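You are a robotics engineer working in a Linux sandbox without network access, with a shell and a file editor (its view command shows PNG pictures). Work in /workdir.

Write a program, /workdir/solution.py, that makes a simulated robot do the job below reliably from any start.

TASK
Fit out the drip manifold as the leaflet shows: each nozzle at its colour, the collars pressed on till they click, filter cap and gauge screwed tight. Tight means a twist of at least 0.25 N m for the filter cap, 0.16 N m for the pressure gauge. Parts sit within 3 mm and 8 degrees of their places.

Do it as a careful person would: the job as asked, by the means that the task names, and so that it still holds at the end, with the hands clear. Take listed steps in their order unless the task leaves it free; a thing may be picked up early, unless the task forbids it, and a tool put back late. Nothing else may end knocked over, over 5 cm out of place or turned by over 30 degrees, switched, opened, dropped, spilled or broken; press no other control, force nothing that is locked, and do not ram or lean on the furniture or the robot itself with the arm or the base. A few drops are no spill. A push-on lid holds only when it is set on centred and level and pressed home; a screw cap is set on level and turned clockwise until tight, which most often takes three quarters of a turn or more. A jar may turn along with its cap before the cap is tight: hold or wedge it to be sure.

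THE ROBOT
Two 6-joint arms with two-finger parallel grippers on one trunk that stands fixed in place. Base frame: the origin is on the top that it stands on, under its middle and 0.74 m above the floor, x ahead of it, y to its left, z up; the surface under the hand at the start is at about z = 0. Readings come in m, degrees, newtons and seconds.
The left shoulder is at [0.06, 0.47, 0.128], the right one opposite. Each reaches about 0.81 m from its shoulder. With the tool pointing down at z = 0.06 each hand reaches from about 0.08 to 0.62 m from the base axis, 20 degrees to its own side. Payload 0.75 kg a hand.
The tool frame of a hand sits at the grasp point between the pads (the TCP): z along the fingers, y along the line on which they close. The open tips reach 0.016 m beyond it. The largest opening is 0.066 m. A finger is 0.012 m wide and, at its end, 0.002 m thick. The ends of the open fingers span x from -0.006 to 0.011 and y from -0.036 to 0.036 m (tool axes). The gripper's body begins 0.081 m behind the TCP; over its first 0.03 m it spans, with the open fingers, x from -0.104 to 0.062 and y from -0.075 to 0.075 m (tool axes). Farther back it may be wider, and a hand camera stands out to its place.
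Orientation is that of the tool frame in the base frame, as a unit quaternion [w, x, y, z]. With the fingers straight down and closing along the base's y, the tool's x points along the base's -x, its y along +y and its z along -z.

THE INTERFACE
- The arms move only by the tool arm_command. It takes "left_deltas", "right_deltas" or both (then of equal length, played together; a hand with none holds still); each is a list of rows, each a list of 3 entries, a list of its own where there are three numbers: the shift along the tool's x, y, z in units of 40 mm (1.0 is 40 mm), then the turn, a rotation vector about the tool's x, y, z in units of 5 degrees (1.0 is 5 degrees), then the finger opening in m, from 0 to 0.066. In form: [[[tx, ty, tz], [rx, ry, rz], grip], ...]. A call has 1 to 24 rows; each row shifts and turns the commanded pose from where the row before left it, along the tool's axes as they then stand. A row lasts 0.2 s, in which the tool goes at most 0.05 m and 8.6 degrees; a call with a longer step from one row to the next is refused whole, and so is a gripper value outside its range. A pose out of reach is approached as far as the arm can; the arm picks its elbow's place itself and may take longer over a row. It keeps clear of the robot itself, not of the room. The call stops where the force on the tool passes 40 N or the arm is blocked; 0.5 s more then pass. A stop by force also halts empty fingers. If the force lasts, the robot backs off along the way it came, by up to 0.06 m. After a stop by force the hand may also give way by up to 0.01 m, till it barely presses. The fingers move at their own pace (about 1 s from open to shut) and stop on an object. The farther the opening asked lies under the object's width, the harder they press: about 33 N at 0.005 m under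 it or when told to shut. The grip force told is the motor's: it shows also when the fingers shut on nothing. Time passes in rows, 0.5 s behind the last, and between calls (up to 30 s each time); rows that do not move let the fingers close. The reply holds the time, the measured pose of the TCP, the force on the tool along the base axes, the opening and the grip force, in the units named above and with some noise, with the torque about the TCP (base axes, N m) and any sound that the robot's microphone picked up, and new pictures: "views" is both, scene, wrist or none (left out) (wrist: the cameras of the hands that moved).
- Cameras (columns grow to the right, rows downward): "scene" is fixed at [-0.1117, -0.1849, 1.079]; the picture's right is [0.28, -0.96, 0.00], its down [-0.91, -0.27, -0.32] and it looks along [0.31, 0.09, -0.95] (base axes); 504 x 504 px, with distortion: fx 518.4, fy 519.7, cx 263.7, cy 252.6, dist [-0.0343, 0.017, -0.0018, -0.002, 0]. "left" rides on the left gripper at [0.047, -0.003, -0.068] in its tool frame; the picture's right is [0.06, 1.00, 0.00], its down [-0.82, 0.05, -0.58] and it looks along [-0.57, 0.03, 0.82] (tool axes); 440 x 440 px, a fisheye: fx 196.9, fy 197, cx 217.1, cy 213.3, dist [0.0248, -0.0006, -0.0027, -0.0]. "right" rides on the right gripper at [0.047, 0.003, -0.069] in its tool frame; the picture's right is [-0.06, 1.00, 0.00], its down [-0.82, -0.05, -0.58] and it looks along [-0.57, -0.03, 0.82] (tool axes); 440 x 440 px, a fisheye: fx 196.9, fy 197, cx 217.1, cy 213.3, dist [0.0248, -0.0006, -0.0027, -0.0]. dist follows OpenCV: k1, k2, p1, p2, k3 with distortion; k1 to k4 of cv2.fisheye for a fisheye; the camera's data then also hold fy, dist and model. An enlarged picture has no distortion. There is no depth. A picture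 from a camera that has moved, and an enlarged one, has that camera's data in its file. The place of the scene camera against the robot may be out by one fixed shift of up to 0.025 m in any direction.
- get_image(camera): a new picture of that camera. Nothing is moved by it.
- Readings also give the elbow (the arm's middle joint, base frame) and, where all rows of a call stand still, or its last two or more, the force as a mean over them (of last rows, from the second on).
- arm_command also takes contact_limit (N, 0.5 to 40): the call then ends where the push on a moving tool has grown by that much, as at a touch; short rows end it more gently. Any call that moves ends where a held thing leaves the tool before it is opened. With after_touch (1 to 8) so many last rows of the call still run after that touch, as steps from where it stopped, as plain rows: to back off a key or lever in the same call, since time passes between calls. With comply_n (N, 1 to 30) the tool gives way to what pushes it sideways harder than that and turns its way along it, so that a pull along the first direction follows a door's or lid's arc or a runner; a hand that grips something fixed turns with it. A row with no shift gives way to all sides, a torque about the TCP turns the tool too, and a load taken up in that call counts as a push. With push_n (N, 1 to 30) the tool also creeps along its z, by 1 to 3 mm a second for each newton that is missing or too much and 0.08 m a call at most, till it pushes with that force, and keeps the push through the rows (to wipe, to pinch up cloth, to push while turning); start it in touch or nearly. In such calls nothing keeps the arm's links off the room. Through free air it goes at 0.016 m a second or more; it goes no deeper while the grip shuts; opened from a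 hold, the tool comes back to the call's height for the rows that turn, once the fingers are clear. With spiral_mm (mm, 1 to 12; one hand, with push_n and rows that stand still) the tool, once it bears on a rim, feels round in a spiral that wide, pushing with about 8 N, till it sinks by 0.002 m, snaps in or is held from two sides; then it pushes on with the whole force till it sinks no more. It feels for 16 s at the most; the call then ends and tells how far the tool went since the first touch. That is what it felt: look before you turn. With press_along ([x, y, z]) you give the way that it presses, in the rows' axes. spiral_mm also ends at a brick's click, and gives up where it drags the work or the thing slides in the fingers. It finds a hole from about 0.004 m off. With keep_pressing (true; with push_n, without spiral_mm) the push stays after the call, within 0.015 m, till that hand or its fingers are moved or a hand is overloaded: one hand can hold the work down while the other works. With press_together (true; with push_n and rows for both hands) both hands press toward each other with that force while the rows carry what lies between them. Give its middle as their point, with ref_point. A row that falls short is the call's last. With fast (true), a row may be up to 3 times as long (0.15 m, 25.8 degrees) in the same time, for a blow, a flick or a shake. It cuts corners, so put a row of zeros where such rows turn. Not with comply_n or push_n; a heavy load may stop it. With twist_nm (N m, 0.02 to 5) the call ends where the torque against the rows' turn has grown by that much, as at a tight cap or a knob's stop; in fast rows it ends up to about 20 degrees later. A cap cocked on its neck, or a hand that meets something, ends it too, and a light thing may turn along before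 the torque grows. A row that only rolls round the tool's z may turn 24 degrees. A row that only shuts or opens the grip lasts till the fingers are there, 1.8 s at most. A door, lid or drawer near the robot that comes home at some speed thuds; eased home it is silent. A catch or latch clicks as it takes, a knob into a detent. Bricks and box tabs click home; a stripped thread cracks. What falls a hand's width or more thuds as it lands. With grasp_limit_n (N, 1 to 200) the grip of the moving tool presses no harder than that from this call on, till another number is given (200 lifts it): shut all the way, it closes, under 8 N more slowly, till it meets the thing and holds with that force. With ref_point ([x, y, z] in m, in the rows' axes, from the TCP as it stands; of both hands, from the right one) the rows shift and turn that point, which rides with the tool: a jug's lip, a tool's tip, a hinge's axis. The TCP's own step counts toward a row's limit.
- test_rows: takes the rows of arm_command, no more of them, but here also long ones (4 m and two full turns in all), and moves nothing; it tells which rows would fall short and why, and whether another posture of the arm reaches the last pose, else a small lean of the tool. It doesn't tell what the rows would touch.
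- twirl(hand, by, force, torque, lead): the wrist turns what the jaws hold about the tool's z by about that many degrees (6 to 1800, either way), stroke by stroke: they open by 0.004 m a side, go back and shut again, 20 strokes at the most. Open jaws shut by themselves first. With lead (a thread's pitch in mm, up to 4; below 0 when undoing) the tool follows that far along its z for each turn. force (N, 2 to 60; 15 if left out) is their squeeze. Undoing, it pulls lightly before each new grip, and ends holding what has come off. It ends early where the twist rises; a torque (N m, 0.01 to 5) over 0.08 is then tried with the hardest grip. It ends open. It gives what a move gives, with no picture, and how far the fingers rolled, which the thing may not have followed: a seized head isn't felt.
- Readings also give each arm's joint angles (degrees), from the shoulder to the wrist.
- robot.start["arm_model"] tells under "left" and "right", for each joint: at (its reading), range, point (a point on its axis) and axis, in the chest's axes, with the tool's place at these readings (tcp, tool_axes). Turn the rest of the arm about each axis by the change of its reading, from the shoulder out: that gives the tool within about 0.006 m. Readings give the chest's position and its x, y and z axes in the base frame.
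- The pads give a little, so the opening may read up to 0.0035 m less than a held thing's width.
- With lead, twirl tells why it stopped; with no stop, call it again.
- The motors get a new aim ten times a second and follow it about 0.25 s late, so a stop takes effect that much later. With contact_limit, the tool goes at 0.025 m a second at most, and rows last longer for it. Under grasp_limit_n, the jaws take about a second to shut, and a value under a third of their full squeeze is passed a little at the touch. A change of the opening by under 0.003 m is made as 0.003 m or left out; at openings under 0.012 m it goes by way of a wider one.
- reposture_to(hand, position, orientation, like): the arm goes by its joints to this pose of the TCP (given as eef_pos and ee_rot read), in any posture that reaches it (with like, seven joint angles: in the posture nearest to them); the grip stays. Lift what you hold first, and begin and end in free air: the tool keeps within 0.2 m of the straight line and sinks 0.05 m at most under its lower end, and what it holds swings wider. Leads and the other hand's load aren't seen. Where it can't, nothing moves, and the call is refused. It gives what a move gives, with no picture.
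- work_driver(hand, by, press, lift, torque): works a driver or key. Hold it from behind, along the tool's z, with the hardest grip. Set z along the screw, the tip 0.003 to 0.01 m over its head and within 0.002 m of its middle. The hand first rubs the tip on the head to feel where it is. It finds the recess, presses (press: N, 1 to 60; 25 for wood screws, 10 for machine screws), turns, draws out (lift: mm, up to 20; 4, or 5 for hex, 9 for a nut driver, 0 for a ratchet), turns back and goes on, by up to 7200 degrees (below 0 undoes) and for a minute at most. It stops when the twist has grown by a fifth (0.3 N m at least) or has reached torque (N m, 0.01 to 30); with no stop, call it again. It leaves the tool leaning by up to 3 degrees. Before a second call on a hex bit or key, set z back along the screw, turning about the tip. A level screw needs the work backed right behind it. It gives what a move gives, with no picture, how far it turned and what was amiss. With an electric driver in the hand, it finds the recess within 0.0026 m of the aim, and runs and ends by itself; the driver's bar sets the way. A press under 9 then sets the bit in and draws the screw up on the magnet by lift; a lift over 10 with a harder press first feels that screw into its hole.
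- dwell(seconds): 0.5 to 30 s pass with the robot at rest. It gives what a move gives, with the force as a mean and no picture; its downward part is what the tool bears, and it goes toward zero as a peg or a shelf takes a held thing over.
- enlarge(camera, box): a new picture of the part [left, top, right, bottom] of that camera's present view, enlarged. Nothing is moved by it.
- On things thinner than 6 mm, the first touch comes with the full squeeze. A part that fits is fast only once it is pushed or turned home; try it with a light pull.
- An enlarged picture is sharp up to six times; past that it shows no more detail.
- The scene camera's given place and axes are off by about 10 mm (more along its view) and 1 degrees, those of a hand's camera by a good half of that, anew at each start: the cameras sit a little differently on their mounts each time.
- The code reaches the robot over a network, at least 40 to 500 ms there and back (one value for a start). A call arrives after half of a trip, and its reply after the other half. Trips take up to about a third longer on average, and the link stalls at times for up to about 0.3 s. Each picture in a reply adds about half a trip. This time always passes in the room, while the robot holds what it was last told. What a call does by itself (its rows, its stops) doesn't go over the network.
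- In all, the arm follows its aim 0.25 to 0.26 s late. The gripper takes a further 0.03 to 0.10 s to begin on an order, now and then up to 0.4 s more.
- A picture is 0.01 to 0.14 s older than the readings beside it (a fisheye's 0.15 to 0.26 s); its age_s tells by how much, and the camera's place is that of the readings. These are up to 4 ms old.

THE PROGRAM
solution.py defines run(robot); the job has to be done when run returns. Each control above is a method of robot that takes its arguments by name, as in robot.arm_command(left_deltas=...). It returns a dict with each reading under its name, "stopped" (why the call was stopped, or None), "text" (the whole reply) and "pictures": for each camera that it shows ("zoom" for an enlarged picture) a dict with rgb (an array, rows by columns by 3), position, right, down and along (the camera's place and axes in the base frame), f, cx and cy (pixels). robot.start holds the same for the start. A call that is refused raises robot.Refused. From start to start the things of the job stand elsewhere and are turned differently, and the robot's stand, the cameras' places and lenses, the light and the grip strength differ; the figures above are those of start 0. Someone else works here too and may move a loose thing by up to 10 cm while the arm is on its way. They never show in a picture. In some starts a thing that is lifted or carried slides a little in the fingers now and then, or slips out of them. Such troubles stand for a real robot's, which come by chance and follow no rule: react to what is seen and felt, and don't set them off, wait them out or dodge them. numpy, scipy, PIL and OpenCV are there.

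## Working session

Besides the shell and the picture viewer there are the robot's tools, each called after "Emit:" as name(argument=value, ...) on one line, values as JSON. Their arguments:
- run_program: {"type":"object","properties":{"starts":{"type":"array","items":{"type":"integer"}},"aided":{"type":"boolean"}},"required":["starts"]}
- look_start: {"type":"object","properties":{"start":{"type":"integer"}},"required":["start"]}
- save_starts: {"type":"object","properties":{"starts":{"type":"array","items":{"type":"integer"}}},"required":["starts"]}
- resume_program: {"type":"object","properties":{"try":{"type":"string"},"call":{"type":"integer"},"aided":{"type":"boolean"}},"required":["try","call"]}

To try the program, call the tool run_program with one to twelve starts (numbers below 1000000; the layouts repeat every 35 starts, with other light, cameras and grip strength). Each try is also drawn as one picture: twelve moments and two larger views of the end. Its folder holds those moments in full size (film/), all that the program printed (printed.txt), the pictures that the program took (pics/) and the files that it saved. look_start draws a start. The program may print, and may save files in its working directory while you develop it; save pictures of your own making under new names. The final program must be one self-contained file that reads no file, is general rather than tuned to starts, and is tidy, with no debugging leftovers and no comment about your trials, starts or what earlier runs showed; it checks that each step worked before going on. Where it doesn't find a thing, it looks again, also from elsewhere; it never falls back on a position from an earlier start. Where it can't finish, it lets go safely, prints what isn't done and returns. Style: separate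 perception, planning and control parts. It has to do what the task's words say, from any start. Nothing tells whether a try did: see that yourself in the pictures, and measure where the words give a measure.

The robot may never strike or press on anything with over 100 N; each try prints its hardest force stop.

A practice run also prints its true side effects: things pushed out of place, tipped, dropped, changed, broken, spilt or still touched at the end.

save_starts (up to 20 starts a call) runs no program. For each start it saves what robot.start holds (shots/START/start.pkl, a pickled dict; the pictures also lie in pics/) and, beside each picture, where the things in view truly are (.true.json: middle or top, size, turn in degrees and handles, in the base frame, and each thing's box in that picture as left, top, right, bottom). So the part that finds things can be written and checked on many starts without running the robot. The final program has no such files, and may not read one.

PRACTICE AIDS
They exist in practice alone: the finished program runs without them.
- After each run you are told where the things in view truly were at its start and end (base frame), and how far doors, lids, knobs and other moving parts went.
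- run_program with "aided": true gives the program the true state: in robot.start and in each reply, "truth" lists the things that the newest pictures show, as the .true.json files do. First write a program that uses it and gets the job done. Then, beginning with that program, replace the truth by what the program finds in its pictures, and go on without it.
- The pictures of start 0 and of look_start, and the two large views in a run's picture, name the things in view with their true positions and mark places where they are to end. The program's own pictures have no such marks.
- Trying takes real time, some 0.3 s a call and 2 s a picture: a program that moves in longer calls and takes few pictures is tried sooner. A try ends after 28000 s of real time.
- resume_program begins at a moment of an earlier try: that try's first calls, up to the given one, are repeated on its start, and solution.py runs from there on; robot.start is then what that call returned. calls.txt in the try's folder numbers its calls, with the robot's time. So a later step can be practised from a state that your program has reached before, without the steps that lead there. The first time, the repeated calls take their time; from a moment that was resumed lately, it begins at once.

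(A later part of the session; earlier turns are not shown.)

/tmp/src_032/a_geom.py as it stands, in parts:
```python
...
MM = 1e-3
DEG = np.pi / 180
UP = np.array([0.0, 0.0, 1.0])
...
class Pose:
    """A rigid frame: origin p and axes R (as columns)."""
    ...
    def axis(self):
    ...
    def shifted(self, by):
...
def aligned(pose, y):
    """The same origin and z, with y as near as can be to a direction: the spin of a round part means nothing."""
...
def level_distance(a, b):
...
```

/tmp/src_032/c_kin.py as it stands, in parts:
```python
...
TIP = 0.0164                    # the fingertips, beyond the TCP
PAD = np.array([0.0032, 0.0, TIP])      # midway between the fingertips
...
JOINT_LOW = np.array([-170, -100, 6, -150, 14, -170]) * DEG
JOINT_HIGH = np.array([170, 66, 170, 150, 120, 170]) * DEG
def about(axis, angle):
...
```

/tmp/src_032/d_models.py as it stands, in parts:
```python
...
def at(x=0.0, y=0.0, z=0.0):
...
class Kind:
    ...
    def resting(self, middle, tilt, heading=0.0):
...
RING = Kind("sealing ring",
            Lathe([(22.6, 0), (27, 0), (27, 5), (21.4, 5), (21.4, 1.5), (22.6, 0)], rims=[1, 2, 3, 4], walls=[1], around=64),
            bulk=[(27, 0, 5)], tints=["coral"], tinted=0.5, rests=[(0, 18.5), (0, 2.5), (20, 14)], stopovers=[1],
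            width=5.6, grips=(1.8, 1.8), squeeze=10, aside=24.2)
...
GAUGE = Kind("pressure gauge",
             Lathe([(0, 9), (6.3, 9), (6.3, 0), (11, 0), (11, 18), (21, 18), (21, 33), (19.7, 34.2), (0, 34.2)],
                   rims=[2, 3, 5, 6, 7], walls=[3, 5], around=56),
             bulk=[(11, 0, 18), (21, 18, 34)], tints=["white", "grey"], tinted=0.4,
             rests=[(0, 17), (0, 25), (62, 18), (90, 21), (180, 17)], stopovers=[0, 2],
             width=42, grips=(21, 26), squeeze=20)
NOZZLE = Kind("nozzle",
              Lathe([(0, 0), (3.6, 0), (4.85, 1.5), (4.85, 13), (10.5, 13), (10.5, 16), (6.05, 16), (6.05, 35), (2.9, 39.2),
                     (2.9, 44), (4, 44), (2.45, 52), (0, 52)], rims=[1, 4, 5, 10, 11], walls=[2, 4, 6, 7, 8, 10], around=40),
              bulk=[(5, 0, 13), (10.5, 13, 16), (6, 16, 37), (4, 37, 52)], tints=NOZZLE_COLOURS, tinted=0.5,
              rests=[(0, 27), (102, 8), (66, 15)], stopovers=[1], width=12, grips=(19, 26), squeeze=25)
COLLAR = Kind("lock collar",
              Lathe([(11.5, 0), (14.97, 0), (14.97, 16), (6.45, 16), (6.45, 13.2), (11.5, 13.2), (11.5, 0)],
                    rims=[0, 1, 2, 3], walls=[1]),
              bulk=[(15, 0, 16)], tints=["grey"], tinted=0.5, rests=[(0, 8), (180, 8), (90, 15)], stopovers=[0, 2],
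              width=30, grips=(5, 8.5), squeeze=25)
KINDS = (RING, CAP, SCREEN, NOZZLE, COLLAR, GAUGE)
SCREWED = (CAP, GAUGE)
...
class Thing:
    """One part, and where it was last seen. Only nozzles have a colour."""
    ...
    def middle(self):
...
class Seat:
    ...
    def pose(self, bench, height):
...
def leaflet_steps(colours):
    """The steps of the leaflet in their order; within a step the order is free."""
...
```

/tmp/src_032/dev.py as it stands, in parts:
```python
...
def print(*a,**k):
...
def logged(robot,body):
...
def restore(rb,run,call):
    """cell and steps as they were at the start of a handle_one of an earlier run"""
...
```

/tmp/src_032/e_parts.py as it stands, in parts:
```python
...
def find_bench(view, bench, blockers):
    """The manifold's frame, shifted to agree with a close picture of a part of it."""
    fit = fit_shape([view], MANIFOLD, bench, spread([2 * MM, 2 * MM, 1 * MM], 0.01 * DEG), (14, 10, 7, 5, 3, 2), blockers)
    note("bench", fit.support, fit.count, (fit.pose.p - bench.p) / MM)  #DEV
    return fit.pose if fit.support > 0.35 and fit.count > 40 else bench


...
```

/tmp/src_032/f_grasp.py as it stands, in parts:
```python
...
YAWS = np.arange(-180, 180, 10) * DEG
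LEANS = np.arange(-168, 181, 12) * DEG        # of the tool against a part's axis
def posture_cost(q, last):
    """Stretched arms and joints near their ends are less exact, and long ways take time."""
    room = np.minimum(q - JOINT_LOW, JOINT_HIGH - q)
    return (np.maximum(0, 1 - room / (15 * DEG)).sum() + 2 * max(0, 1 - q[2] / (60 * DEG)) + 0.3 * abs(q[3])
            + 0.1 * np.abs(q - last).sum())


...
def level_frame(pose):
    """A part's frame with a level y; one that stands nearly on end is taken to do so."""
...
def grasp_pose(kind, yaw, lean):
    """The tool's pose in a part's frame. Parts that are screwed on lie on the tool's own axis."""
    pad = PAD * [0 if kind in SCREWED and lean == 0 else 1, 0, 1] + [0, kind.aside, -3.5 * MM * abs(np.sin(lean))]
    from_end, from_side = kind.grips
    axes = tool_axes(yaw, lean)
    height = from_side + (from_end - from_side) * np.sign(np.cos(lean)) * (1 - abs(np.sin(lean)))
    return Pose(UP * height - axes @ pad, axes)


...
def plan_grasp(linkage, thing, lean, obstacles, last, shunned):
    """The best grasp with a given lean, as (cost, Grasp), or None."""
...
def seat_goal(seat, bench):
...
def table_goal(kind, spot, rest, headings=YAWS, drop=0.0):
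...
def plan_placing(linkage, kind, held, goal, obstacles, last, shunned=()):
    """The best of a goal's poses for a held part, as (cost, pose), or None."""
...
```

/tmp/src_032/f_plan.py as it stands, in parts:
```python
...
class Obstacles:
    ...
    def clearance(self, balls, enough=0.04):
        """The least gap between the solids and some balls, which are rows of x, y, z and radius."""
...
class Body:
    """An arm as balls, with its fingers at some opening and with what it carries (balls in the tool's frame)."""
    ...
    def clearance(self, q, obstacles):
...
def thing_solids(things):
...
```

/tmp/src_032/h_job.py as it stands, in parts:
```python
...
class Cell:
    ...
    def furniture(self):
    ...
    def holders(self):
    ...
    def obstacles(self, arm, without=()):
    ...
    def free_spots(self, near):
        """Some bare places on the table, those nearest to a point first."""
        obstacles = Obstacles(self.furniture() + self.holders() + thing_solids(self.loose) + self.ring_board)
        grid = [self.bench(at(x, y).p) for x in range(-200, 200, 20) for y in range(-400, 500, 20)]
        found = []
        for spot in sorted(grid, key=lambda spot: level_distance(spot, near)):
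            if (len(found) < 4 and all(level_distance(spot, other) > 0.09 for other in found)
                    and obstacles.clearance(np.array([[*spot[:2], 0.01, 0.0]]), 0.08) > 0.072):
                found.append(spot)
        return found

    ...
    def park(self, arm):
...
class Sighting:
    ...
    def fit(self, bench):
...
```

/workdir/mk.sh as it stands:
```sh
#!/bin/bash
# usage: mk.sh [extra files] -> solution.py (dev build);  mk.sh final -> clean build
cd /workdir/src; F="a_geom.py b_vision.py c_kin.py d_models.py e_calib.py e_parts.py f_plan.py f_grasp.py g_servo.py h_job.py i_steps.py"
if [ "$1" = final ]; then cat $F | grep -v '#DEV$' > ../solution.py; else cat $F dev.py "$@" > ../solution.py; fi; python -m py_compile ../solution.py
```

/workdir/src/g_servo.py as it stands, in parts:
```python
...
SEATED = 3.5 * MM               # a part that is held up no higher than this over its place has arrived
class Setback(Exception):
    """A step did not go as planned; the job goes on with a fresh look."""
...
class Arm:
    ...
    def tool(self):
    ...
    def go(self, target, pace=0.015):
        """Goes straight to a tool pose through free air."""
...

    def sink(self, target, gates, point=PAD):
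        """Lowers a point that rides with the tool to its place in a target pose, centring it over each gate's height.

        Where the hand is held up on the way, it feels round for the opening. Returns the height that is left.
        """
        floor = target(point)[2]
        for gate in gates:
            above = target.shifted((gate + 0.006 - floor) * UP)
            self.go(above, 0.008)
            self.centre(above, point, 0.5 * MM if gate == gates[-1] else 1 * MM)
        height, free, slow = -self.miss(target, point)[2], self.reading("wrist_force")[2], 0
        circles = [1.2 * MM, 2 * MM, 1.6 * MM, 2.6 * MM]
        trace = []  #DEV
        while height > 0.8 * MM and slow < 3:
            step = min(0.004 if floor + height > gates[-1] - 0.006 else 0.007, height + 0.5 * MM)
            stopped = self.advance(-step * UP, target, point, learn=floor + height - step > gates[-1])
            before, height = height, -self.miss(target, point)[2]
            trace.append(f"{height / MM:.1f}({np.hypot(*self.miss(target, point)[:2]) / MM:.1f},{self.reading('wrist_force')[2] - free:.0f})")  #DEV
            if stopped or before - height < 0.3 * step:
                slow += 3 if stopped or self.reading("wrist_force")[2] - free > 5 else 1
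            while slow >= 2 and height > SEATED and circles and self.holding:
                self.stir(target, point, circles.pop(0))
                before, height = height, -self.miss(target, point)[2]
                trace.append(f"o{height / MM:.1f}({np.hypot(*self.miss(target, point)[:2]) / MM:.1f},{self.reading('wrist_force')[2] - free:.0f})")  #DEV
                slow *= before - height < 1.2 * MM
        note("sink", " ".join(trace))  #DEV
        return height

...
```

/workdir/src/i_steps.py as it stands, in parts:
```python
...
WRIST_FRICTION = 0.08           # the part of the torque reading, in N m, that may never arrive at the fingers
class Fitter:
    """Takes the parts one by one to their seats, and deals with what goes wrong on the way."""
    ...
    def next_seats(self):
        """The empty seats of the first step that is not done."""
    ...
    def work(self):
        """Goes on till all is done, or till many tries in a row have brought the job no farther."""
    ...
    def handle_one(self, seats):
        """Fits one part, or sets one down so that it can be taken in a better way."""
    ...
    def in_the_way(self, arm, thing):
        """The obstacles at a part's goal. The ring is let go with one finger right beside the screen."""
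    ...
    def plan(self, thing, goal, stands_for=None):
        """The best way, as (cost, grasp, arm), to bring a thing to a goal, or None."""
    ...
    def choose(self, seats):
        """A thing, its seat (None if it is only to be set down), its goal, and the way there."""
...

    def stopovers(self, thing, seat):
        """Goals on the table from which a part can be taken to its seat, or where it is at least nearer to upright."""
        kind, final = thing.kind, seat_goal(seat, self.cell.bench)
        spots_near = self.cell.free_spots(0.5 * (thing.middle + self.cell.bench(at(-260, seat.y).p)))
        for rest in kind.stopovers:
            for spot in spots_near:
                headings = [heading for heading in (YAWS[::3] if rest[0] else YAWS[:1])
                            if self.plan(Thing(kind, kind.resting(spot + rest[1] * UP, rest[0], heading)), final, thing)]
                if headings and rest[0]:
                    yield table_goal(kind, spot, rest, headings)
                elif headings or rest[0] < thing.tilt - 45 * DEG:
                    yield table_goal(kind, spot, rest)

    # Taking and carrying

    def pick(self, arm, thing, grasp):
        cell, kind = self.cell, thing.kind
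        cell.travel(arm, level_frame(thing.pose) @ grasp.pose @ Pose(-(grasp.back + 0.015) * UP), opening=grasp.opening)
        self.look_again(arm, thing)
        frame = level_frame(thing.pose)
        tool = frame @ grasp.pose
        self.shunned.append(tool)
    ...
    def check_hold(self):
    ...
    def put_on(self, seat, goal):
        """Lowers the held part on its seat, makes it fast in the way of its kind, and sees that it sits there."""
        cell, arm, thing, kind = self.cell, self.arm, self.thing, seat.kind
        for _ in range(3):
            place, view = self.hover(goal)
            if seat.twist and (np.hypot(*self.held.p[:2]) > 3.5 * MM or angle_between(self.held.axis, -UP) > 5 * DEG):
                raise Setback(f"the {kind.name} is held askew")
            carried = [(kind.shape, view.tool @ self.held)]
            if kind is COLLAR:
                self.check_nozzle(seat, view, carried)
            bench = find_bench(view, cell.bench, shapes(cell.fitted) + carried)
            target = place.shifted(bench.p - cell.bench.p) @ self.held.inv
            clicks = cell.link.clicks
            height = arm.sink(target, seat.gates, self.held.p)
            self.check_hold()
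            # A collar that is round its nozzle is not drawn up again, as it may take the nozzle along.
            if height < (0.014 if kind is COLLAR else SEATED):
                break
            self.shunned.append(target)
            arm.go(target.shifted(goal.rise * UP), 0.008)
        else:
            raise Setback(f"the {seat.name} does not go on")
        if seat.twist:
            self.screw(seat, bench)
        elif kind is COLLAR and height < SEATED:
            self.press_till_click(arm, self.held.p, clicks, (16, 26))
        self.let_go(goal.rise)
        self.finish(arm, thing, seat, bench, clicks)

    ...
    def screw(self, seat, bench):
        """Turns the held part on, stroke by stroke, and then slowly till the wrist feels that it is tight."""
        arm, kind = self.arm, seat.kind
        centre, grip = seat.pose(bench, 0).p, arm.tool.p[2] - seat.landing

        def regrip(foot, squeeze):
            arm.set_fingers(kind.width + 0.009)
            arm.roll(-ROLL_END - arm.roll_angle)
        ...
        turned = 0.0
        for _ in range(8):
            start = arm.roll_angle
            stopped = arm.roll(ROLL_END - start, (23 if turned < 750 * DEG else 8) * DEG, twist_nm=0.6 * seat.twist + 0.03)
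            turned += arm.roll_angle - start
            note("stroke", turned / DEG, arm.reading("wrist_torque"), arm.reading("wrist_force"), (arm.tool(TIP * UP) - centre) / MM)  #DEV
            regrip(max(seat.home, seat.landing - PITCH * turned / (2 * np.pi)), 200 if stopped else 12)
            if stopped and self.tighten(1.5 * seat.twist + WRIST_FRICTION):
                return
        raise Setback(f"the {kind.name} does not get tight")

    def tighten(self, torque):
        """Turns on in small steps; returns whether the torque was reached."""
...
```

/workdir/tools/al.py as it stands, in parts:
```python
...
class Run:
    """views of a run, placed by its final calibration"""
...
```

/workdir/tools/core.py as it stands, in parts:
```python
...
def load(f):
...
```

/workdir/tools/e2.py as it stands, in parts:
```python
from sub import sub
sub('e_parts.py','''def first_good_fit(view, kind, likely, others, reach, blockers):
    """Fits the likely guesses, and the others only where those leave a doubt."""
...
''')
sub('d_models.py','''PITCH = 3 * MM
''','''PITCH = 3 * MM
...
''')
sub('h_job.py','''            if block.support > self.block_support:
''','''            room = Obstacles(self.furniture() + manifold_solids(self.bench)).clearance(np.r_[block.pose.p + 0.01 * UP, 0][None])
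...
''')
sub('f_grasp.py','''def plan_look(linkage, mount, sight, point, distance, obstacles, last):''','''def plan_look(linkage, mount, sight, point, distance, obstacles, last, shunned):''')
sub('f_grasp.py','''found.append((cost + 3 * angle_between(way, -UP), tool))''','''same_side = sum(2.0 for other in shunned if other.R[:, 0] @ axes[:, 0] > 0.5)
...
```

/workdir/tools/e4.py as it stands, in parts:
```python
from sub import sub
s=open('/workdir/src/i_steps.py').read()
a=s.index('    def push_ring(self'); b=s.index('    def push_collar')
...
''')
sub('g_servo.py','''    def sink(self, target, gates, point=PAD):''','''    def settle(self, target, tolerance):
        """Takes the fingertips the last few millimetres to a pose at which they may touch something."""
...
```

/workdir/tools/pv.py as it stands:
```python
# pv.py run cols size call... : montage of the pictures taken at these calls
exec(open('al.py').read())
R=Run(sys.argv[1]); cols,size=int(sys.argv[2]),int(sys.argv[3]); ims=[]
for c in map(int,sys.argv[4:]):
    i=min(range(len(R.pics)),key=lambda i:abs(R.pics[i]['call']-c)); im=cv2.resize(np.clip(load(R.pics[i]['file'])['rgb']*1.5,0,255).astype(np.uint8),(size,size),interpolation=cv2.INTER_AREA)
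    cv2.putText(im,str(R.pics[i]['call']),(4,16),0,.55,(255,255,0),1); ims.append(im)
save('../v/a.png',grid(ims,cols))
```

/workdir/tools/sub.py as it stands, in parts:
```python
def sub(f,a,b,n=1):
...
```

```bash
cd /workdir; awk -F'[][]' '$2>=343 && $2<=362' runs/032_start6/trace.txt | cut -c1-200; for d in runs/02[237]_* runs/031* runs/032*; do echo -n "${d:5} "; awk '/== filter cap/{k="C"} /== pressure gauge/{k="G"} / bench /{b=$3" n"$4" "$5$6" "$7" "$8} / sink /{s=$NF} /press 4/{p=$NF; f=1} /stroke/&&f{printf "| %s %s %s z%s off %s %s ", k,b,s,p,$(NF-2),$(NF-1); f=0} END{print ""}' <(sed 's/\[ */[/g; s/ *\]/]/g' $d/trace.txt); done; cd tools; python pv.py 032_start5 2 500 181 173
```

```text
[345] on seat 0.84 150 [ 0.17 -0.43  0.01 -0.59 -0.06 -0.  ]
[345] >> Fitted: green nozzle at outlet 5
[345] == yellow nozzle at outlet 4 right [ 195.48 -445.66   25.98] 0.54 lean 12.00
[347] recognise nozzle 0.90 156 0.98 [ 194.88 -444.83   26.36] 0.45
[349] !! short row 7 (row 7: the arm would meet the robot's body; short by 0.003 m and 0.0 degrees)
[350] !! short row 1 (row 1: the arm would meet the robot's body; short by 0.007 m and 1.0 degrees)
[351] !! short row 1 (row 1: the arm would meet the robot's body; short by 0.004 m and 0.0 degrees)
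[352] !! short row 1 (row 1: the arm would meet the robot's body; short by 0.004 m and 0.0 degrees)
[352] pick miss [-0.95  1.75 -8.28] [  0. -23. 151.   7.  62.  27.]
[353] >> Trying again: the fingers do not get round the nozzle
[354] == yellow nozzle at outlet 4 right [ 194.88 -444.83   26.36] 0.45 lean 24.00
[356] recognise nozzle 0.87 159 0.98 [ 195.03 -444.84   26.05] 0.43
[361] pick miss [-1.14 -0.54 -0.26] [ 11.  -8. 144.   0.  68.   1.]
022_start2 | C 0.75 n107 [-0.260.29 -0.01]  -0.6(0.7,3) z88.69] off [1.71 0.16 | G 0.67 n82 [-0.41-0.15 0.34]  -0.6(0.9,-2) z70.3] off [0.21 0.35 
022_start3 | C 0.87 n79 [-0.190.23 0.46]  0.4(0.6,2) z90.11] off [1. 0.44 | G 0.79 n44 [0.080.2 -0.1]  0.1(1.0,2) z70.55] off [1.24 0.16 
023_start0 | C 0.76 n193 [-0.670.64 -0.17]  -0.1(0.3,1) z88.99] off [0.51 0.42 | G 0.49 n62 [-0.22-0.58 0.33]  0.5(0.4,0) z70.67] off [-0.44 1.53 
023_start1 | C 0.77 n47 [-0.030.39 0.23]  0.8(0.6,1) z89.18] off [1.05 -0.75 | G 0.73 n135 [0.220.5 0.69]  0.5(0.8,0) z70.15] off [1.72 -1.24 
023_start14 | C 0.80 n92 [0.440.22 -0.08]  0.4(0.8,2) z89.64] off [-0.34 0.23 | G 0.78 n53 [0.4-0.01 -0.27]  -0.0(0.8,0) z70.19] off [-1.2 0.51 
023_start7 | C 0.82 n51 [-0.640.28 0.23]  0.5(0.5,-1) z88.48] off [0.58 -0.08 | G 0.71 n37 [-0.480.05 -0.09]  -0.3(0.7,5) z70.07] off [-0.8 0.05 
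027_start10 | C 0.76 n306 [-0.511. -0.23]  -0.2(0.6,4) z88.77] off [1.76 -1.01 | G 0.76 n102 [-0.1-0.32 0.53]  0.3(0.3,0) z70.] off [-0.24 -0.23 
027_start11 
027_start13 
027_start16 | C 0.59 n37 [0.0.03 0.2]  -0.1(0.9,-3) z89.25] off [0.68 0.08 | G 0.56 n40 [0.64-0.52 0.37]  0.8(1.0,-0) z70.57] off [-0.71 0.32 
027_start4 | C 0.78 n137 [0.151.07 0.15]  -0.3(0.6,-6) z89.09] off [0.53 -0.57 | G 0.50 n50 [-0.16-0.24 0.37]  -1.0(0.6,4) z70.03] off [0.28 0.58 
027_start8 | C 0.81 n74 [-0.860.02 0.18]  0.5(1.0,0) z89.02] off [1.08 0.25 | G 0.69 n52 [-0.75-0.04 0.05]  -0.1(1.1,2) z70.4] off [0.85 0.44 
031_start11 | C 0.78 n131 [-0.371.17 0.76]  0.3(0.7,-0) z88.85] off [-0.14 -0.09 
032_start12 | C 0.83 n47 [0.210.13 0.4]  0.7(0.9,0) z88.74] off [-0.15 0.07 | G 0.78 n149 [0.50.11 -0.52]  0.3(0.3,6) z70.39] off [-1.73 0.52 
032_start15 | C 0.68 n34 [-0.150.44 0.23]  -0.3(0.5,1) z88.85] off [0.71 -0.13 | G 0.38 n28 [-0.620.54 0.12]  -0.2(0.5,1) z70.37] off [0. -0.13 
032_start17 | C 0.83 n66 [0.180.47 -0.05]  -0.3(0.6,3) z88.94] off [-1.15 -0.06 
032_start5 | C 0.61 n72 [1.510.07 0.17]  1.8(2.0,10) z91.11] off [0.02 -3.98 
032_start6 | C 0.72 n93 [-0.220.58 0.12]  -0.5(0.7,1) z88.79] off [0.35 -0.36 | G 0.58 n73 [-0.420.12 0.1]  -0.5(0.8,3) z70.2] off [0. -0.38 
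032_start9 | C 0.86 n68 [-0.120.12 0.36]  0.0(0.6,3) z89.68] off [1.6 0.48 | G 0.46 n49 [-0.390.1 0.02]  0.0(0.8,1) z70.65] off [0.26 0.61 
```

View /workdir/v/a.png

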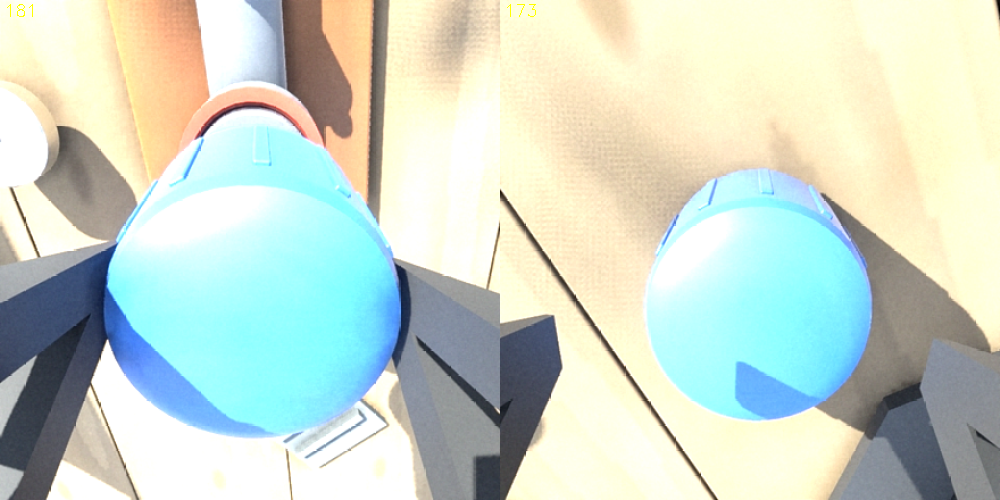

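```bash
cd /workdir/tools; cat > e5.py <<'EOF'
from sub import sub
sub('g_servo.py','''    def sink(self, target, gates, point=PAD):
        """Lowers a point that rides with the tool to its place in a target pose, centring it over each gate's height.

        Where the hand is held up on the way, it feels round for the opening. Returns the height that is left.
''','''    def sink(self, target, gates, point=PAD, enough=SEATED):
        """Lowers a point that rides with the tool to its place in a target pose, centring it over each gate's height.

        Where a held part is stopped before it is near enough, it feels round for the opening. Returns the height left.
''')
sub('g_servo.py','while slow >= 2 and height > SEATED and circles','while slow >= 2 and height > enough and circles')
sub('i_steps.py','''            height = arm.sink(target, seat.gates, self.held.p)
            self.check_hold()
            # A collar that is round its nozzle is not drawn up again, as it may take the nozzle along.
            if height < (0.014 if kind is COLLAR else SEATED):
                break
            self.shunned.append(target)
            arm.go(target.shifted(goal.rise * UP), 0.008)
        else:
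            raise Setback(f"the {seat.name} does not go on")
        if seat.twist:
            self.screw(seat, bench)
        elif kind is COLLAR and height < SEATED:
''','''            height = arm.sink(target, seat.gates, self.held.p, min(SEATED, 0.35 * (seat.gates[-1] - seat.landing)))
            self.check_hold()
            # A collar that is round its nozzle is not drawn up again, as it may take the nozzle along.
            if height < (0.014 if kind is COLLAR else SEATED) and (not seat.twist or self.screw(seat, bench)):
                break
            self.shunned.append(target)
            arm.go(arm.tool.shifted((goal.rise - height) * UP), 0.008)
        else:
            raise Setback(f"the {seat.name} does not go on")
        if kind is COLLAR and height < SEATED:
''')
sub('i_steps.py','''        """Turns the held part on, stroke by stroke, and then slowly till the wrist feels that it is tight."""
''','''        """Turns the held part on, stroke by stroke, and then slowly till the wrist feels that it is tight.

        Returns False, still holding the part, where the first stroke shows that it has not found its thread.
        """
''')
sub('i_steps.py','''        for _ in range(8):
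            start = arm.roll_angle
''','''        for stroke in range(8):
            start = arm.roll_angle
''')
sub('i_steps.py','''            regrip(max(seat.home,''','''            if stroke == 0 and level_distance(arm.tool(self.held.p), centre) > 3.2 * MM:
                return False
            regrip(max(seat.home,''')
sub('i_steps.py','''            if stopped and self.tighten(1.5 * seat.twist + WRIST_FRICTION):
                return
''','''            if stopped and self.tighten(1.5 * seat.twist + WRIST_FRICTION):
                return True
''')
sub('i_steps.py','''(arm.tool(TIP * UP) - centre) / MM)  #DEV''','''(arm.tool(self.held.p) - centre) / MM)  #DEV''')
sub('e_parts.py','''    """The manifold's frame, shifted to agree with a close picture of a part of it."""''','''    """The manifold's frame, shifted to agree with a close picture of it as far as that shows enough of it."""''')
sub('e_parts.py','''    return fit.pose if fit.support > 0.35 and fit.count > 40 else bench
''','''    return bench.shifted((fit.pose.p - bench.p) * min(1, fit.support * fit.count / 100) * (fit.support > 0.35))
''')
sub('d_models.py','stopovers=[0, 2],\n             width=42','stopovers=[0, 2, 3],\n             width=42')
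sub('f_grasp.py','''[0, kind.aside, -3.5 * MM * abs(np.sin(lean))]''','''[0, kind.aside, -beyond_axis * abs(np.sin(lean))]''')
sub('f_grasp.py','''    pad = PAD * [0 if''','''    beyond_axis = max(3.5 * MM, 0.15 * kind.width)
    pad = PAD * [0 if''')
sub('f_grasp.py','''    """Stretched arms and joints near their ends are less exact, and long ways take time."""
    room = np.minimum(q - JOINT_LOW, JOINT_HIGH - q)
    return (np.maximum(0, 1 - room / (15 * DEG)).sum() + 2 * max(0, 1 - q[2] / (60 * DEG)) + 0.3 * abs(q[3])
            + 0.1 * np.abs(q - last).sum())
''','''    """Stretched arms and joints near their ends are less exact, folded ones may meet themselves, and long ways take time."""
    room = np.minimum(q - JOINT_LOW, JOINT_HIGH - q)
    elbow = 2 * max(0, 1 - q[2] / (60 * DEG)) + max(0, q[2] - 146 * DEG) / (3 * DEG)
    return np.maximum(0, 1 - room / (15 * DEG)).sum() + elbow + 0.3 * abs(q[3]) + 0.1 * np.abs(q - last).sum()
''')
EOF
python e5.py; cat r2.py
```

```text
exec(open('al.py').read())
R=Run('021_start7'); c=R.cell; KN={k.name:k for k in KINDS}
for a in c.arms: a.offsets=a.offsets*0; a.linkage.shoulder=a.nominal.shoulder
for s in map(int,sys.argv[1:]):
    T={}
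    for f in glob.glob(f'../shots/{s}/pics/*.true.json'):
        j=json.load(open(f))
        for t in (j if isinstance(j,list) else j.get('things',j)): T[(t['name'],tuple(t['centre']))]=t
    c.bench=Pose([.26,-.142,0] if s in(11,16) else [.312,-.091,0]); c.leaflet=c.bench@at(187,125 if s==14 else 70); c.block=c.bench@Pose([.004,-.264,0],about('z',np.pi/2)) if s in(7,14,19) else None
    c.loose=[]; c.fitted=[]; c.active=None
    for (n,X),t in T.items():
        k=KN.get(n,NOZZLE if n.endswith('nozzle') else None)
        if k:
            X=np.array(X); h=t['yaw']*DEG
            if 60<t['tilt']<70 and k is NOZZLE: h=np.pi/2
            c.loose.append(Thing(k,k.resting(X,t['tilt']*DEG*(t['tilt']>5),h),n.split()[0] if k is NOZZLE else None))
    F=Fitter(c,[]); out=[]
    for seats in leaflet_steps('green red red yellow green yellow'.split()):
        for _ in range(len(seats)+3):
            if not seats: break
            t0=time.time()
            try: th,seat,goal,(cost,g,arm)=F.choose(seats)
            except Exception as e: out.append(f'FAIL({e})'); break
            c.active=arm; lean=turn_vector(tool_axes(0).T@aligned(g.pose.inv,[0,1,0]).inv.R)[1]
            out.append(f"{th.kind.name.split()[-1][:3]}{arm.side[0].upper()}{-lean/DEG:.0f}"+(f"T{th.tilt/DEG:.0f}" if th.tilt>.1 else '')+(f"c{cost:.0f}" if cost>5 else '')+('RELAY' if seat is None else '')+(f't{time.time()-t0:.0f}' if time.time()-t0>3 else ''))
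            if seat: c.loose.remove(th); th.pose=seat.pose(c.bench,seat.home); c.fitted.append(th); seats.remove(seat)
            else: th.pose=goal.poses[0]
    print(s,' '.join(out),flush=True)
```

```bash
cd /workdir/tools; cat > r4.py <<'EOF'
# r4.py seed n : planner coverage for moved / dropped parts
exec(open('al.py').read())
R=Run('021_start7'); c=R.cell; KN={k.name:k for k in KINDS}; rng=np.random.default_rng(int(sys.argv[1]))
for a in c.arms: a.offsets=a.offsets*0; a.linkage.shoulder=a.nominal.shoulder
def layout(s):
    T={}
    for f in glob.glob(f'../shots/{s}/pics/*.true.json'):
        j=json.load(open(f))
        for t in (j if isinstance(j,list) else j.get('things',j)): T[(t['name'],tuple(t['centre']))]=t
    c.bench=Pose([.26,-.142,0] if s in(11,16) else [.312,-.091,0]); c.leaflet=c.bench@at(187,125 if s==14 else 70); c.block=c.bench@Pose([.004,-.264,0],about('z',np.pi/2)) if s in(7,14,19) else None
    c.loose=[]; c.fitted=[]; c.active=None
    for (n,X),t in T.items():
        k=KN.get(n,NOZZLE if n.endswith('nozzle') else None)
        if k: c.loose.append(Thing(k,k.resting(np.array(X),t['tilt']*DEG*(t['tilt']>5),np.pi/2),n.split()[0] if k is NOZZLE else None))
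cases=[(k,r) for k in KINDS for r in k.rests if not(k is RING and r[1]>.01) and not (k is GAUGE and r==k.rests[1]) and not (k is NOZZLE and r==k.rests[2])]
if len(sys.argv)>3: cases=[x for x in cases if x[0].name.split()[-1] in sys.argv[3:]]
for kind,rest in cases:
  out=[]
  for trial in range(int(sys.argv[2])):
    s=int(rng.choice([0,2,3,4,5,6,7,8,9,10,12,13,14,17,18,19])); layout(s); steps=leaflet_steps('green red red yellow green yellow'.split()); F=Fitter(c,steps)
    mine=[t for t in c.loose if t.kind is kind]
    if not mine: continue
    th=mine[rng.integers(len(mine))]; c.loose.remove(th)
    for step in steps:
        if step[0].kind is kind: break
        for seat in step:
            o=next((t for t in c.loose if (t.kind,t.colour)==(seat.kind,seat.colour)),None)
            if o: c.loose.remove(o)
            c.fitted.append(Thing(seat.kind,seat.pose(c.bench,seat.home),seat.colour))
    seats=[x for x in step if x.colour==th.colour][:1]
    O=Obstacles(c.furniture()+c.holders()+thing_solids(c.loose))
    for _ in range(200):
        a=rng.uniform(0,7); p=th.middle*[1,1,0]+rng.uniform(.03,.11)*np.array([np.cos(a),np.sin(a),0])+rest[1]*UP; pose=kind.resting(p,rest[0],rng.uniform(0,7))
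        if O.clearance(np.c_[pose(kind.skin),np.zeros(len(kind.skin))])>.004: break
    th.pose=pose; F.at_hand=lambda seats:[th]; c.loose.append(th); chain=''; t0=time.time()
    for _ in range(4):
        try: _,seat,goal,(cost,g,arm)=F.choose(seats)
        except Setback as e: chain+=f'FAIL(s{s} {(th.middle[:2]/MM).round()} h{np.arctan2(th.pose.axis[1],th.pose.axis[0])/DEG:.0f})'; break
        c.active=arm; chain+=arm.side[0]
        if seat: break
        th.pose=plan_placing(arm.linkage,kind,aligned(g.pose.inv,[0,1,0]),goal,F.in_the_way(arm,th),arm.joints)[1]; chain+=f'{th.tilt/DEG:.0f}'
    else: chain+='LOOP'
    out.append(chain+(f't{time.time()-t0:.0f}' if time.time()-t0>20 else ''))
  print(kind.name,round(rest[0]/DEG),' '.join(out),flush=True)
EOF
(timeout 560 python r4.py 1 8 ring cap screen > /tmp/r4a.txt 2>&1 &); timeout 560 python r4.py 1 8 nozzle collar gauge > /tmp/r4b.txt 2>&1; sleep 5; cat /tmp/r4a.txt /tmp/r4b.txt
```

```text
sealing ring 0 l l l l l l l l
filter cap 0 l l l l l l l l
filter cap 90 FAIL(s5 [153. 217.] h113) l0l l0l l0l r0l l0l l0l l0l
filter cap 180 l90FAIL(s9 [132. 269.] h110) l90FAIL(s0 [132. 209.] h110) l90FAIL(s9 [112. 209.] h100) l90l0l l90FAIL(s17 [112. 209.] h100) l90l0l l90l0l l90l0l
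filter screen 0 l l l l l l l l
filter screen 90 l l l90l l l90l l l90l r
nozzle 0 r r r r r r r r
nozzle 102 r r r r r r r r
lock collar 0 r r l r r l r r
lock collar 180 FAIL(s3 [ 455. -170.] h-52)t42 FAIL(s14 [413. -91.] h50)t39 FAIL(s19 [ 491. -289.] h93)t34 FAIL(s2 [ 269. -431.] h-109)t35 FAIL(s14 [ 433. -346.] h159)t38 FAIL(s13 [ 373. -362.] h153)t34 FAIL(s6 [ 405. -300.] h-162)t33 FAIL(s10 [ 423. -373.] h178)t32
lock collar 90 r r r r r r r90l r
pressure gauge 0 l l l l l l l0l l
pressure gauge 62 l0l l0l l0l l0l FAIL(s6 [402. 180.] h-176) l0l l0l l0l
pressure gauge 90 FAIL(s3 [449. 171.] h55) l0l FAIL(s8 [427. 136.] h27) l0l l0l FAIL(s14 [443. 143.] h-37) l0l FAIL(s17 [417. 212.] h-151)
pressure gauge 180 FAIL(s6 [432. 235.] h-48) FAIL(s8 [397. 265.] h-153) FAIL(s13 [446. 253.] h151) FAIL(s5 [398.  84.] h15) FAIL(s9 [635. 340.] h-34) FAIL(s17 [496. 224.] h-83) FAIL(s9 [460. 369.] h-34) FAIL(s17 [464. 168.] h-169)
```

```bash
cd /workdir/tools; cat > e6.py <<'EOF'
from sub import sub
sub('f_grasp.py','(from_end - from_side) * np.sign(np.cos(lean)) * (1 - abs(np.sin(lean)))','(from_end - from_side) * (1 - abs(np.sin(lean)))')
s=open('/workdir/src/i_steps.py').read()
a=s.index('    def stopovers(self'); b=s.index('    # Taking and carrying')
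s=s[:a]+'''    def stopovers(self, thing, seat):
        """Goals on the table from which a part can be taken to its seat, or a screwed one at least be stood upright."""
        kind, bench = thing.kind, self.cell.bench
        for rest, spot in product(kind.stopovers, self.cell.free_spots(0.5 * (thing.middle + bench(at(-200, seat.y).p)))):
            tilt, height = rest
            onward = table_goal(kind, spot, kind.rests[0]) if tilt and kind in SCREWED else seat_goal(seat, bench)
            headings = [heading for heading in (YAWS[::3] if tilt else YAWS[:1])
                        if self.plan(Thing(kind, kind.resting(spot + height * UP, tilt, heading)), onward, thing)]
            if headings:
                yield table_goal(kind, spot, rest, headings if tilt else YAWS)

'''+s[b:]
open('/workdir/src/i_steps.py','w').write(s)
sub('h_job.py','len(found) < 4 and','len(found) < 6 and')
sub('d_models.py','stopovers=[0, 2, 3],','stopovers=[0, 3, 2],')
EOF
python e6.py; sed -i 's/^for kind,rest in cases:/for kind,rest in [x for x in cases if x[1][0]>.1 or os.environ.get("ALL")]:/' r4.py
(timeout 560 python r4.py 1 8 cap collar > /tmp/r4a.txt 2>&1 &); timeout 560 python r4.py 1 10 gauge > /tmp/r4b.txt 2>&1; sleep 20; cat /tmp/r4a.txt /tmp/r4b.txt
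```

```text
filter cap 90 l90l0l l0l l0l l0l l90l0l l0l l90l0l l0l
filter cap 180 l90l0l l90l0l l90l0l l90l0l l90l0l l90l0l l90l0l l90l0l
pressure gauge 62 l0l l0l l0l l0l l0l l0l l0l l0l l0l l0l
pressure gauge 90 l90l0l l90l0l l0l l0l r0l l90l0l l90l0l l0l l90l0l l0l
pressure gauge 180 l90l0l l90l0l l90l0l l90l0l l90l0l l90l0l l90l0l l90l0l l90l0l l90l0l
```

```bash
sleep 100; cat /tmp/r4a.txt; cd /workdir/tools; cat > u9.py <<'EOF'
exec(open('al.py').read())
R=Run('021_start7'); c=R.cell; a=c.arms[1]; c.bench=Pose([.312,-.091,0]); c.leaflet=c.bench@at(187,70); c.loose=[];c.fitted=[]
th=Thing(COLLAR,COLLAR.resting(np.array([.42,-.3,.008]),np.pi)); O=c.obstacles(a)
for lean in LEANS:
    if abs(lean)>100*DEG:
        g=plan_grasp(a.linkage,th,lean,O,a.joints,[]); goal=table_goal(COLLAR,np.array([.2,-.25,0]),COLLAR.rests[2])
        p=plan_placing(a.linkage,COLLAR,grasp_pose(COLLAR,0,lean).inv,goal,O,a.joints)
        b=Body(a.linkage,.044); T=level_frame(th.pose)@grasp_pose(COLLAR,0,lean); T2=goal.poses[0]@grasp_pose(COLLAR,0,lean);T3=goal.poses[36]@grasp_pose(COLLAR,0,lean)
        low=lambda T:round((T(b.hand[:,:3])[:,2]-b.hand[:,3]).min()/MM,1)
        print(round(lean/DEG),g and round(g[0],1),p and round(p[0],1),low(T),low(T2),low(T3))
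EOF
python u9.py
```

```text
filter cap 90 l90l0l l0l l0l l0l l90l0l l0l l90l0l l0l
filter cap 180 l90l0l l90l0l l90l0l l90l0l l90l0l l90l0l l90l0l l90l0l
lock collar 180 r90l r90r r90rt22 r90rt23 l90lt21 r90rt20 r90r l90rt21
-168 0.8 None 8.1 -70.7 -71.8
-156 1.8 None 5.6 -113.4 -43.1
-144 3.0 None 3.5 -152.1 -13.1
-132 4.5 2.0 2.0 -185.2 9.4
-120 None 1.2 -8.0 -211.4 9.3
-108 None 0.7 -29.1 -229.7 9.4
108 None 0.9 -65.9 9.1 -231.7
120 None 1.5 -36.0 8.8 -214.6
132 None 2.3 -4.9 8.8 -189.5
144 2.6 3.2 4.1 8.9 -162.9
156 1.5 None 6.0 -10.6 -146.6
168 0.7 None 8.3 -31.1 -124.1
180 0.3 None 10.9 -50.8 -98.2
```

```bash
cd /workdir; python -c "
import pickle; print(sorted(pickle.load(open('runs/032_start17/extra.pkl','rb'))['states']), sorted(pickle.load(open('runs/032_start5/extra.pkl','rb'))['states'])[:6])"; cat > src/x_t.py <<'EOF'


def _t(rb):
    cell,steps=restore(rb,'032_start17',236)
    F=Fitter(cell,steps[:4]); F.work(); cell.park(cell.active)
    print([s.name for s in F.next_seats()])
def run(robot): logged(robot,_t)
EOF
./mk.sh x_t.py
```

```text
[93, 118, 143, 203, 206, 224, 231, 236, 237, 238, 239, 240, 241, 242] [93, 125, 171, 199, 262, 320]
```

Emit:
resume_program(try="032_start17", call=236, aided=true)

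```text
start 17: the program ran to its end; ended at 686 s after 112 calls; force stops 0; side effects: none; picture: runs/033_start17/film.png
truly, at the start (base frame, m): green nozzle middle [0.295, -0.355, 0.029], turned -90.0 degrees; red nozzle middle [0.123, -0.198, 0.026], turned 65.0 degrees; red nozzle middle [0.323, -0.268, 0.026], turned -72.0 degrees; yellow nozzle middle [0.192, -0.396, 0.026], turned 144.0 degrees; green nozzle middle [0.345, -0.355, 0.029], turned -90.0 degrees; yellow nozzle middle [0.269, -0.488, 0.026], turned 94.0 degrees; filter screen middle [0.118, 0.092, 0.031], turned -24.0 degrees; sealing ring middle [0.385, 0.385, 0.019], turned -71.0 degrees; lock collar middle [0.428, -0.041, 0.008], turned -72.0 degrees; lock collar middle [0.425, -0.14, 0.008], turned -77.0 degrees; lock collar middle [0.434, -0.226, 0.008], turned 103.0 degrees; lock collar middle [0.451, -0.307, 0.008], turned -94.0 degrees; lock collar middle [0.468, -0.388, 0.008], turned -174.0 degrees; lock collar middle [0.327, -0.541, 0.008], turned -74.0 degrees; filter cap middle [0.156, 0.238, 0.024], turned 172.0 degrees; pressure gauge middle [0.426, 0.143, 0.017], turned 154.0 degrees
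truly, at the end (base frame, m): green nozzle middle [0.295, -0.355, 0.029], turned -90.0 degrees; red nozzle middle [0.123, -0.198, 0.026], turned 65.0 degrees; red nozzle middle [0.323, -0.268, 0.026], turned -72.0 degrees; yellow nozzle middle [0.192, -0.396, 0.026], turned 144.0 degrees; green nozzle middle [0.345, -0.355, 0.029], turned -90.0 degrees; yellow nozzle middle [0.269, -0.488, 0.026], turned 94.0 degrees; filter screen middle [0.31, 0.165, 0.085], turned 8.0 degrees; sealing ring middle [0.309, 0.165, 0.078], turned -114.0 degrees; lock collar middle [0.428, -0.041, 0.008], turned -72.0 degrees; lock collar middle [0.425, -0.14, 0.008], turned -77.0 degrees; lock collar middle [0.434, -0.226, 0.008], turned 103.0 degrees; lock collar middle [0.451, -0.307, 0.008], turned -94.0 degrees; lock collar middle [0.468, -0.388, 0.008], turned -174.0 degrees; lock collar middle [0.327, -0.541, 0.008], turned -74.0 degrees; filter cap middle [0.31, 0.165, 0.104], turned 171.0 degrees; pressure gauge middle [0.31, 0.088, 0.083], turned 106.0 degrees
[112] []
```

```bash
cd /workdir; cut -c1-180 runs/033_start17/trace.txt
```

```text
[1] == None left [369.88 263.59  15.99] 179.78 lean 144.00
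[4] recognise pressure gauge 0.98 232 0.52 [369.79 264.03  16.48] 179.73
[8] pick miss [-0.01 -0.63 -0.11] [23. 35. 87. 18. 90. 26.]
[10] gap 40.90 17.6
[14] held 0.88 177 [-0.31  0.22  0.34  0.05 -0.28  0.03]
[19] sink 7.5(1.6,1) 1.3(0.3,0) -0.9(0.5,1)
[21] == None left [168.41 171.26  19.97] 90.55 lean 48.00
[24] recognise pressure gauge 0.70 175 0.66 [170.71 168.83  19.13] 90.16
[27] pick miss [ 0.16 -0.31  0.55] [ 42.   4. 141.  65.  46.  50.]
[29] gap 40.60 18.6
[33] held 0.87 130 [-0.35  0.52 -0.07 -0.28 -0.31  0.31]
[39] sink 5.1(0.4,-0) 2.0(1.0,0) 0.4(0.3,0)
[41] == pressure gauge left [108.83  91.57  17.37] 0.30 lean 0.00
[43] recognise pressure gauge 0.63 154 0.70 [108.45  92.88  16.15] 0.28
[48] pick miss [ 0.69 -0.33 -0.47] [  82.   14.  109.    0.   57. -118.]
[50] gap 40.60 18.2
[54] held 0.67 109 [ 0.77  0.3   0.09 -0.01 -0.17  0.  ]
[54] bench 0.74 117 [ 0.01  0.14 -0.07]
[61] sink 7.7(0.9,2) 5.1(0.5,1) 2.0(0.6,1) 0.8(0.1,1)
[62] press 4 [ 1.  -2.   8.9] [309.01  90.07  70.11]
[64] stroke 154.03 [ 0.12 -0.03  0.06] [-1.3  3.   1.5] [ 0.23 -0.33 69.56]
[72] stroke 452.61 [-0.03 -0.06  0.03] [ 1.  -0.8 -0.1] [ 1.64 -1.18 69.57]
[78] stroke 751.16 [0.01 0.02 0.08] [ 1.3 -2.8 -0.3] [ 1.62 -1.31 67.46]
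[85] stroke 1049.51 [0.09 0.08 0.07] [ 0.5 -1.3 -0.8] [ 1.57 -1.28 65.97]
[91] !! None stopped in row 5 (left hand): the torque grew by the amount asked; the commanded pose is now the measured one
[91] stroke 1072.59 [-0.04 -0.08 -0.16] [0.1 0.5 1. ] [-0.56 -1.46 66.45]
[108] tighten [0.03 0.19 0.23 0.23 0.26 0.26 0.27 0.31 0.35]
[111] on seat 0.69 153 [ 0.13  0.23 -0.2   0.37 -0.07 -0.01]
[111] >> Fitted: pressure gauge
[112] >> []
[112] cpu 16.31
```

```bash
cd /workdir; cat > src/x_t.py <<'EOF'


def _t(rb):
    global find_bench
    cell,steps=restore(rb,'032_start5',171)
    find_bench=lambda view,bench,b: bench.shifted(np.array([2.5,0,0])*MM)
    F=Fitter(cell,steps[:3]); F.handle_one(steps[2]); cell.park(cell.active)
    print([s.name for s in F.next_seats()])
def run(robot): logged(robot,_t)
EOF
./mk.sh x_t.py;  python -c "
import pickle; print(sorted(pickle.load(open('runs/032_start9/extra.pkl','rb'))['states']))"; grep "==" runs/032_start9/trace.txt | tail -7 | cut -c1-100
```

```text
[91, 120, 143, 199, 252, 274, 296, 317, 338, 361, 384, 419, 452, 479, 506, 537]
[361] == yellow nozzle at outlet 6 right [ 447.42 -394.54   27.77] 0.39 lean 0.00
[384] == lock collar at outlet 1 left [393.05  40.8    7.5 ] 0.20 lean 0.00
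[419] == lock collar at outlet 2 right [439.19 -57.22   7.92] 0.09 lean 0.00
[452] == lock collar at outlet 3 right [ 444.12 -159.53    8.55] 0.26 lean 0.00
[479] == lock collar at outlet 4 right [ 435.25 -247.98    9.13] 0.37 lean 0.00
[506] == lock collar at outlet 5 right [ 456.77 -333.96   10.38] 0.48 lean 0.00
[537] == lock collar at outlet 6 right [ 443.36 -443.83   10.37] 0.05 lean 0.00
```

Emit:
resume_program(try="032_start5", call=171, aided=true)

```text
start 5: the program ran to its end; ended at 492 s after 54 calls; force stops 0; side effects: none; picture: runs/034_start5/film.png
truly, at the start (base frame, m): green nozzle middle [0.084, -0.336, 0.026], turned 5.0 degrees; red nozzle middle [0.161, -0.22, 0.026], turned 39.0 degrees; red nozzle middle [0.345, -0.313, 0.029], turned -90.0 degrees; yellow nozzle middle [0.205, -0.419, 0.026], turned 17.0 degrees; green nozzle middle [0.345, -0.355, 0.029], turned -90.0 degrees; yellow nozzle middle [0.393, -0.51, 0.026], turned 144.0 degrees; filter screen middle [0.216, -0.008, 0.031], turned -16.0 degrees; sealing ring middle [0.286, 0.362, 0.019], turned -52.0 degrees; lock collar middle [0.411, -0.081, 0.008], turned -148.0 degrees; lock collar middle [0.397, -0.161, 0.008], turned 106.0 degrees; lock collar middle [0.403, -0.222, 0.008], turned 76.0 degrees; lock collar middle [0.492, -0.272, 0.008], turned -55.0 degrees; lock collar middle [0.47, -0.214, 0.008], turned -98.0 degrees; lock collar middle [0.439, -0.417, 0.008], turned -87.0 degrees; filter cap middle [0.122, 0.309, 0.024], turned -120.0 degrees; pressure gauge middle [0.422, 0.15, 0.017], turned 168.0 degrees
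truly, at the end (base frame, m): green nozzle middle [0.084, -0.336, 0.026], turned 5.0 degrees; red nozzle middle [0.161, -0.22, 0.026], turned 39.0 degrees; red nozzle middle [0.345, -0.313, 0.029], turned -90.0 degrees; yellow nozzle middle [0.205, -0.419, 0.026], turned 17.0 degrees; green nozzle middle [0.345, -0.355, 0.029], turned -90.0 degrees; yellow nozzle middle [0.393, -0.51, 0.026], turned 144.0 degrees; filter screen middle [0.31, 0.165, 0.085], turned 3.0 degrees; sealing ring middle [0.311, 0.164, 0.078], turned -82.0 degrees; lock collar middle [0.411, -0.081, 0.008], turned -148.0 degrees; lock collar middle [0.397, -0.161, 0.008], turned 106.0 degrees; lock collar middle [0.403, -0.222, 0.008], turned 76.0 degrees; lock collar middle [0.492, -0.272, 0.008], turned -55.0 degrees; lock collar middle [0.47, -0.214, 0.008], turned -98.0 degrees; lock collar middle [0.439, -0.417, 0.008], turned -87.0 degrees; filter cap middle [0.31, 0.165, 0.104], turned -99.0 degrees; pressure gauge middle [0.422, 0.15, 0.017], turned 168.0 degrees
[54] []
```

```bash
cd /workdir; cut -c1-220 runs/034_start5/trace.txt
```

```text
[1] == filter cap left [118.55 304.08  24.17] 0.53 lean 0.00
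[3] recognise filter cap 0.92 121 0.83 [118.29 306.91  23.49] 0.26
[6] pick miss [-1.33 -0.14  0.1 ] [ 71. -23. 152.  -0.  52. 132.]
[8] gap 53.10 18.8
[11] held 0.93 97 [-0.42  0.19 -0.21 -0.01 -0.3  -0.  ]
[18] sink 3.7(0.8,0) 0.9(2.9,3) 0.7(2.8,1)
[19] press 4 [-2.5  2.6 11.7] [305.2  161.76  89.94]
[21] stroke 286.55 [ 0.15 -0.04  0.09] [ 2.4 -4.9 -6.5] [-2.13  0.15 88.24]
[28] stroke 585.31 [0.18 0.   0.04] [-2.3  1.4 -0.6] [-1.16 -0.41 85.98]
[34] stroke 883.00 [ 0.12 -0.03  0.03] [-0.7  0.  -0.1] [-0.98 -0.23 83.18]
[44] !! None stopped in row 5 (left hand): the torque grew by the amount asked; the commanded pose is now the measured one
[44] stroke 1092.26 [-0.12 -0.08 -0.16] [-1.5  1.9 -0.1] [-2.02  1.38 83.2 ]
[50] tighten [0.01 0.69]
[53] on seat 0.81 121 [-1.35 -0.07  0.2  -0.24 -1.24 -0.01]
[53] >> Fitted: filter cap
[54] >> []
[54] cpu 1.35
```

```bash
cd /workdir; sed -i 's/np.array(\[2.5,0,0\])/np.array([2.6,-2.2,0.9])/' src/x_t.py; ./mk.sh x_t.py
```

```text
(no output)
```

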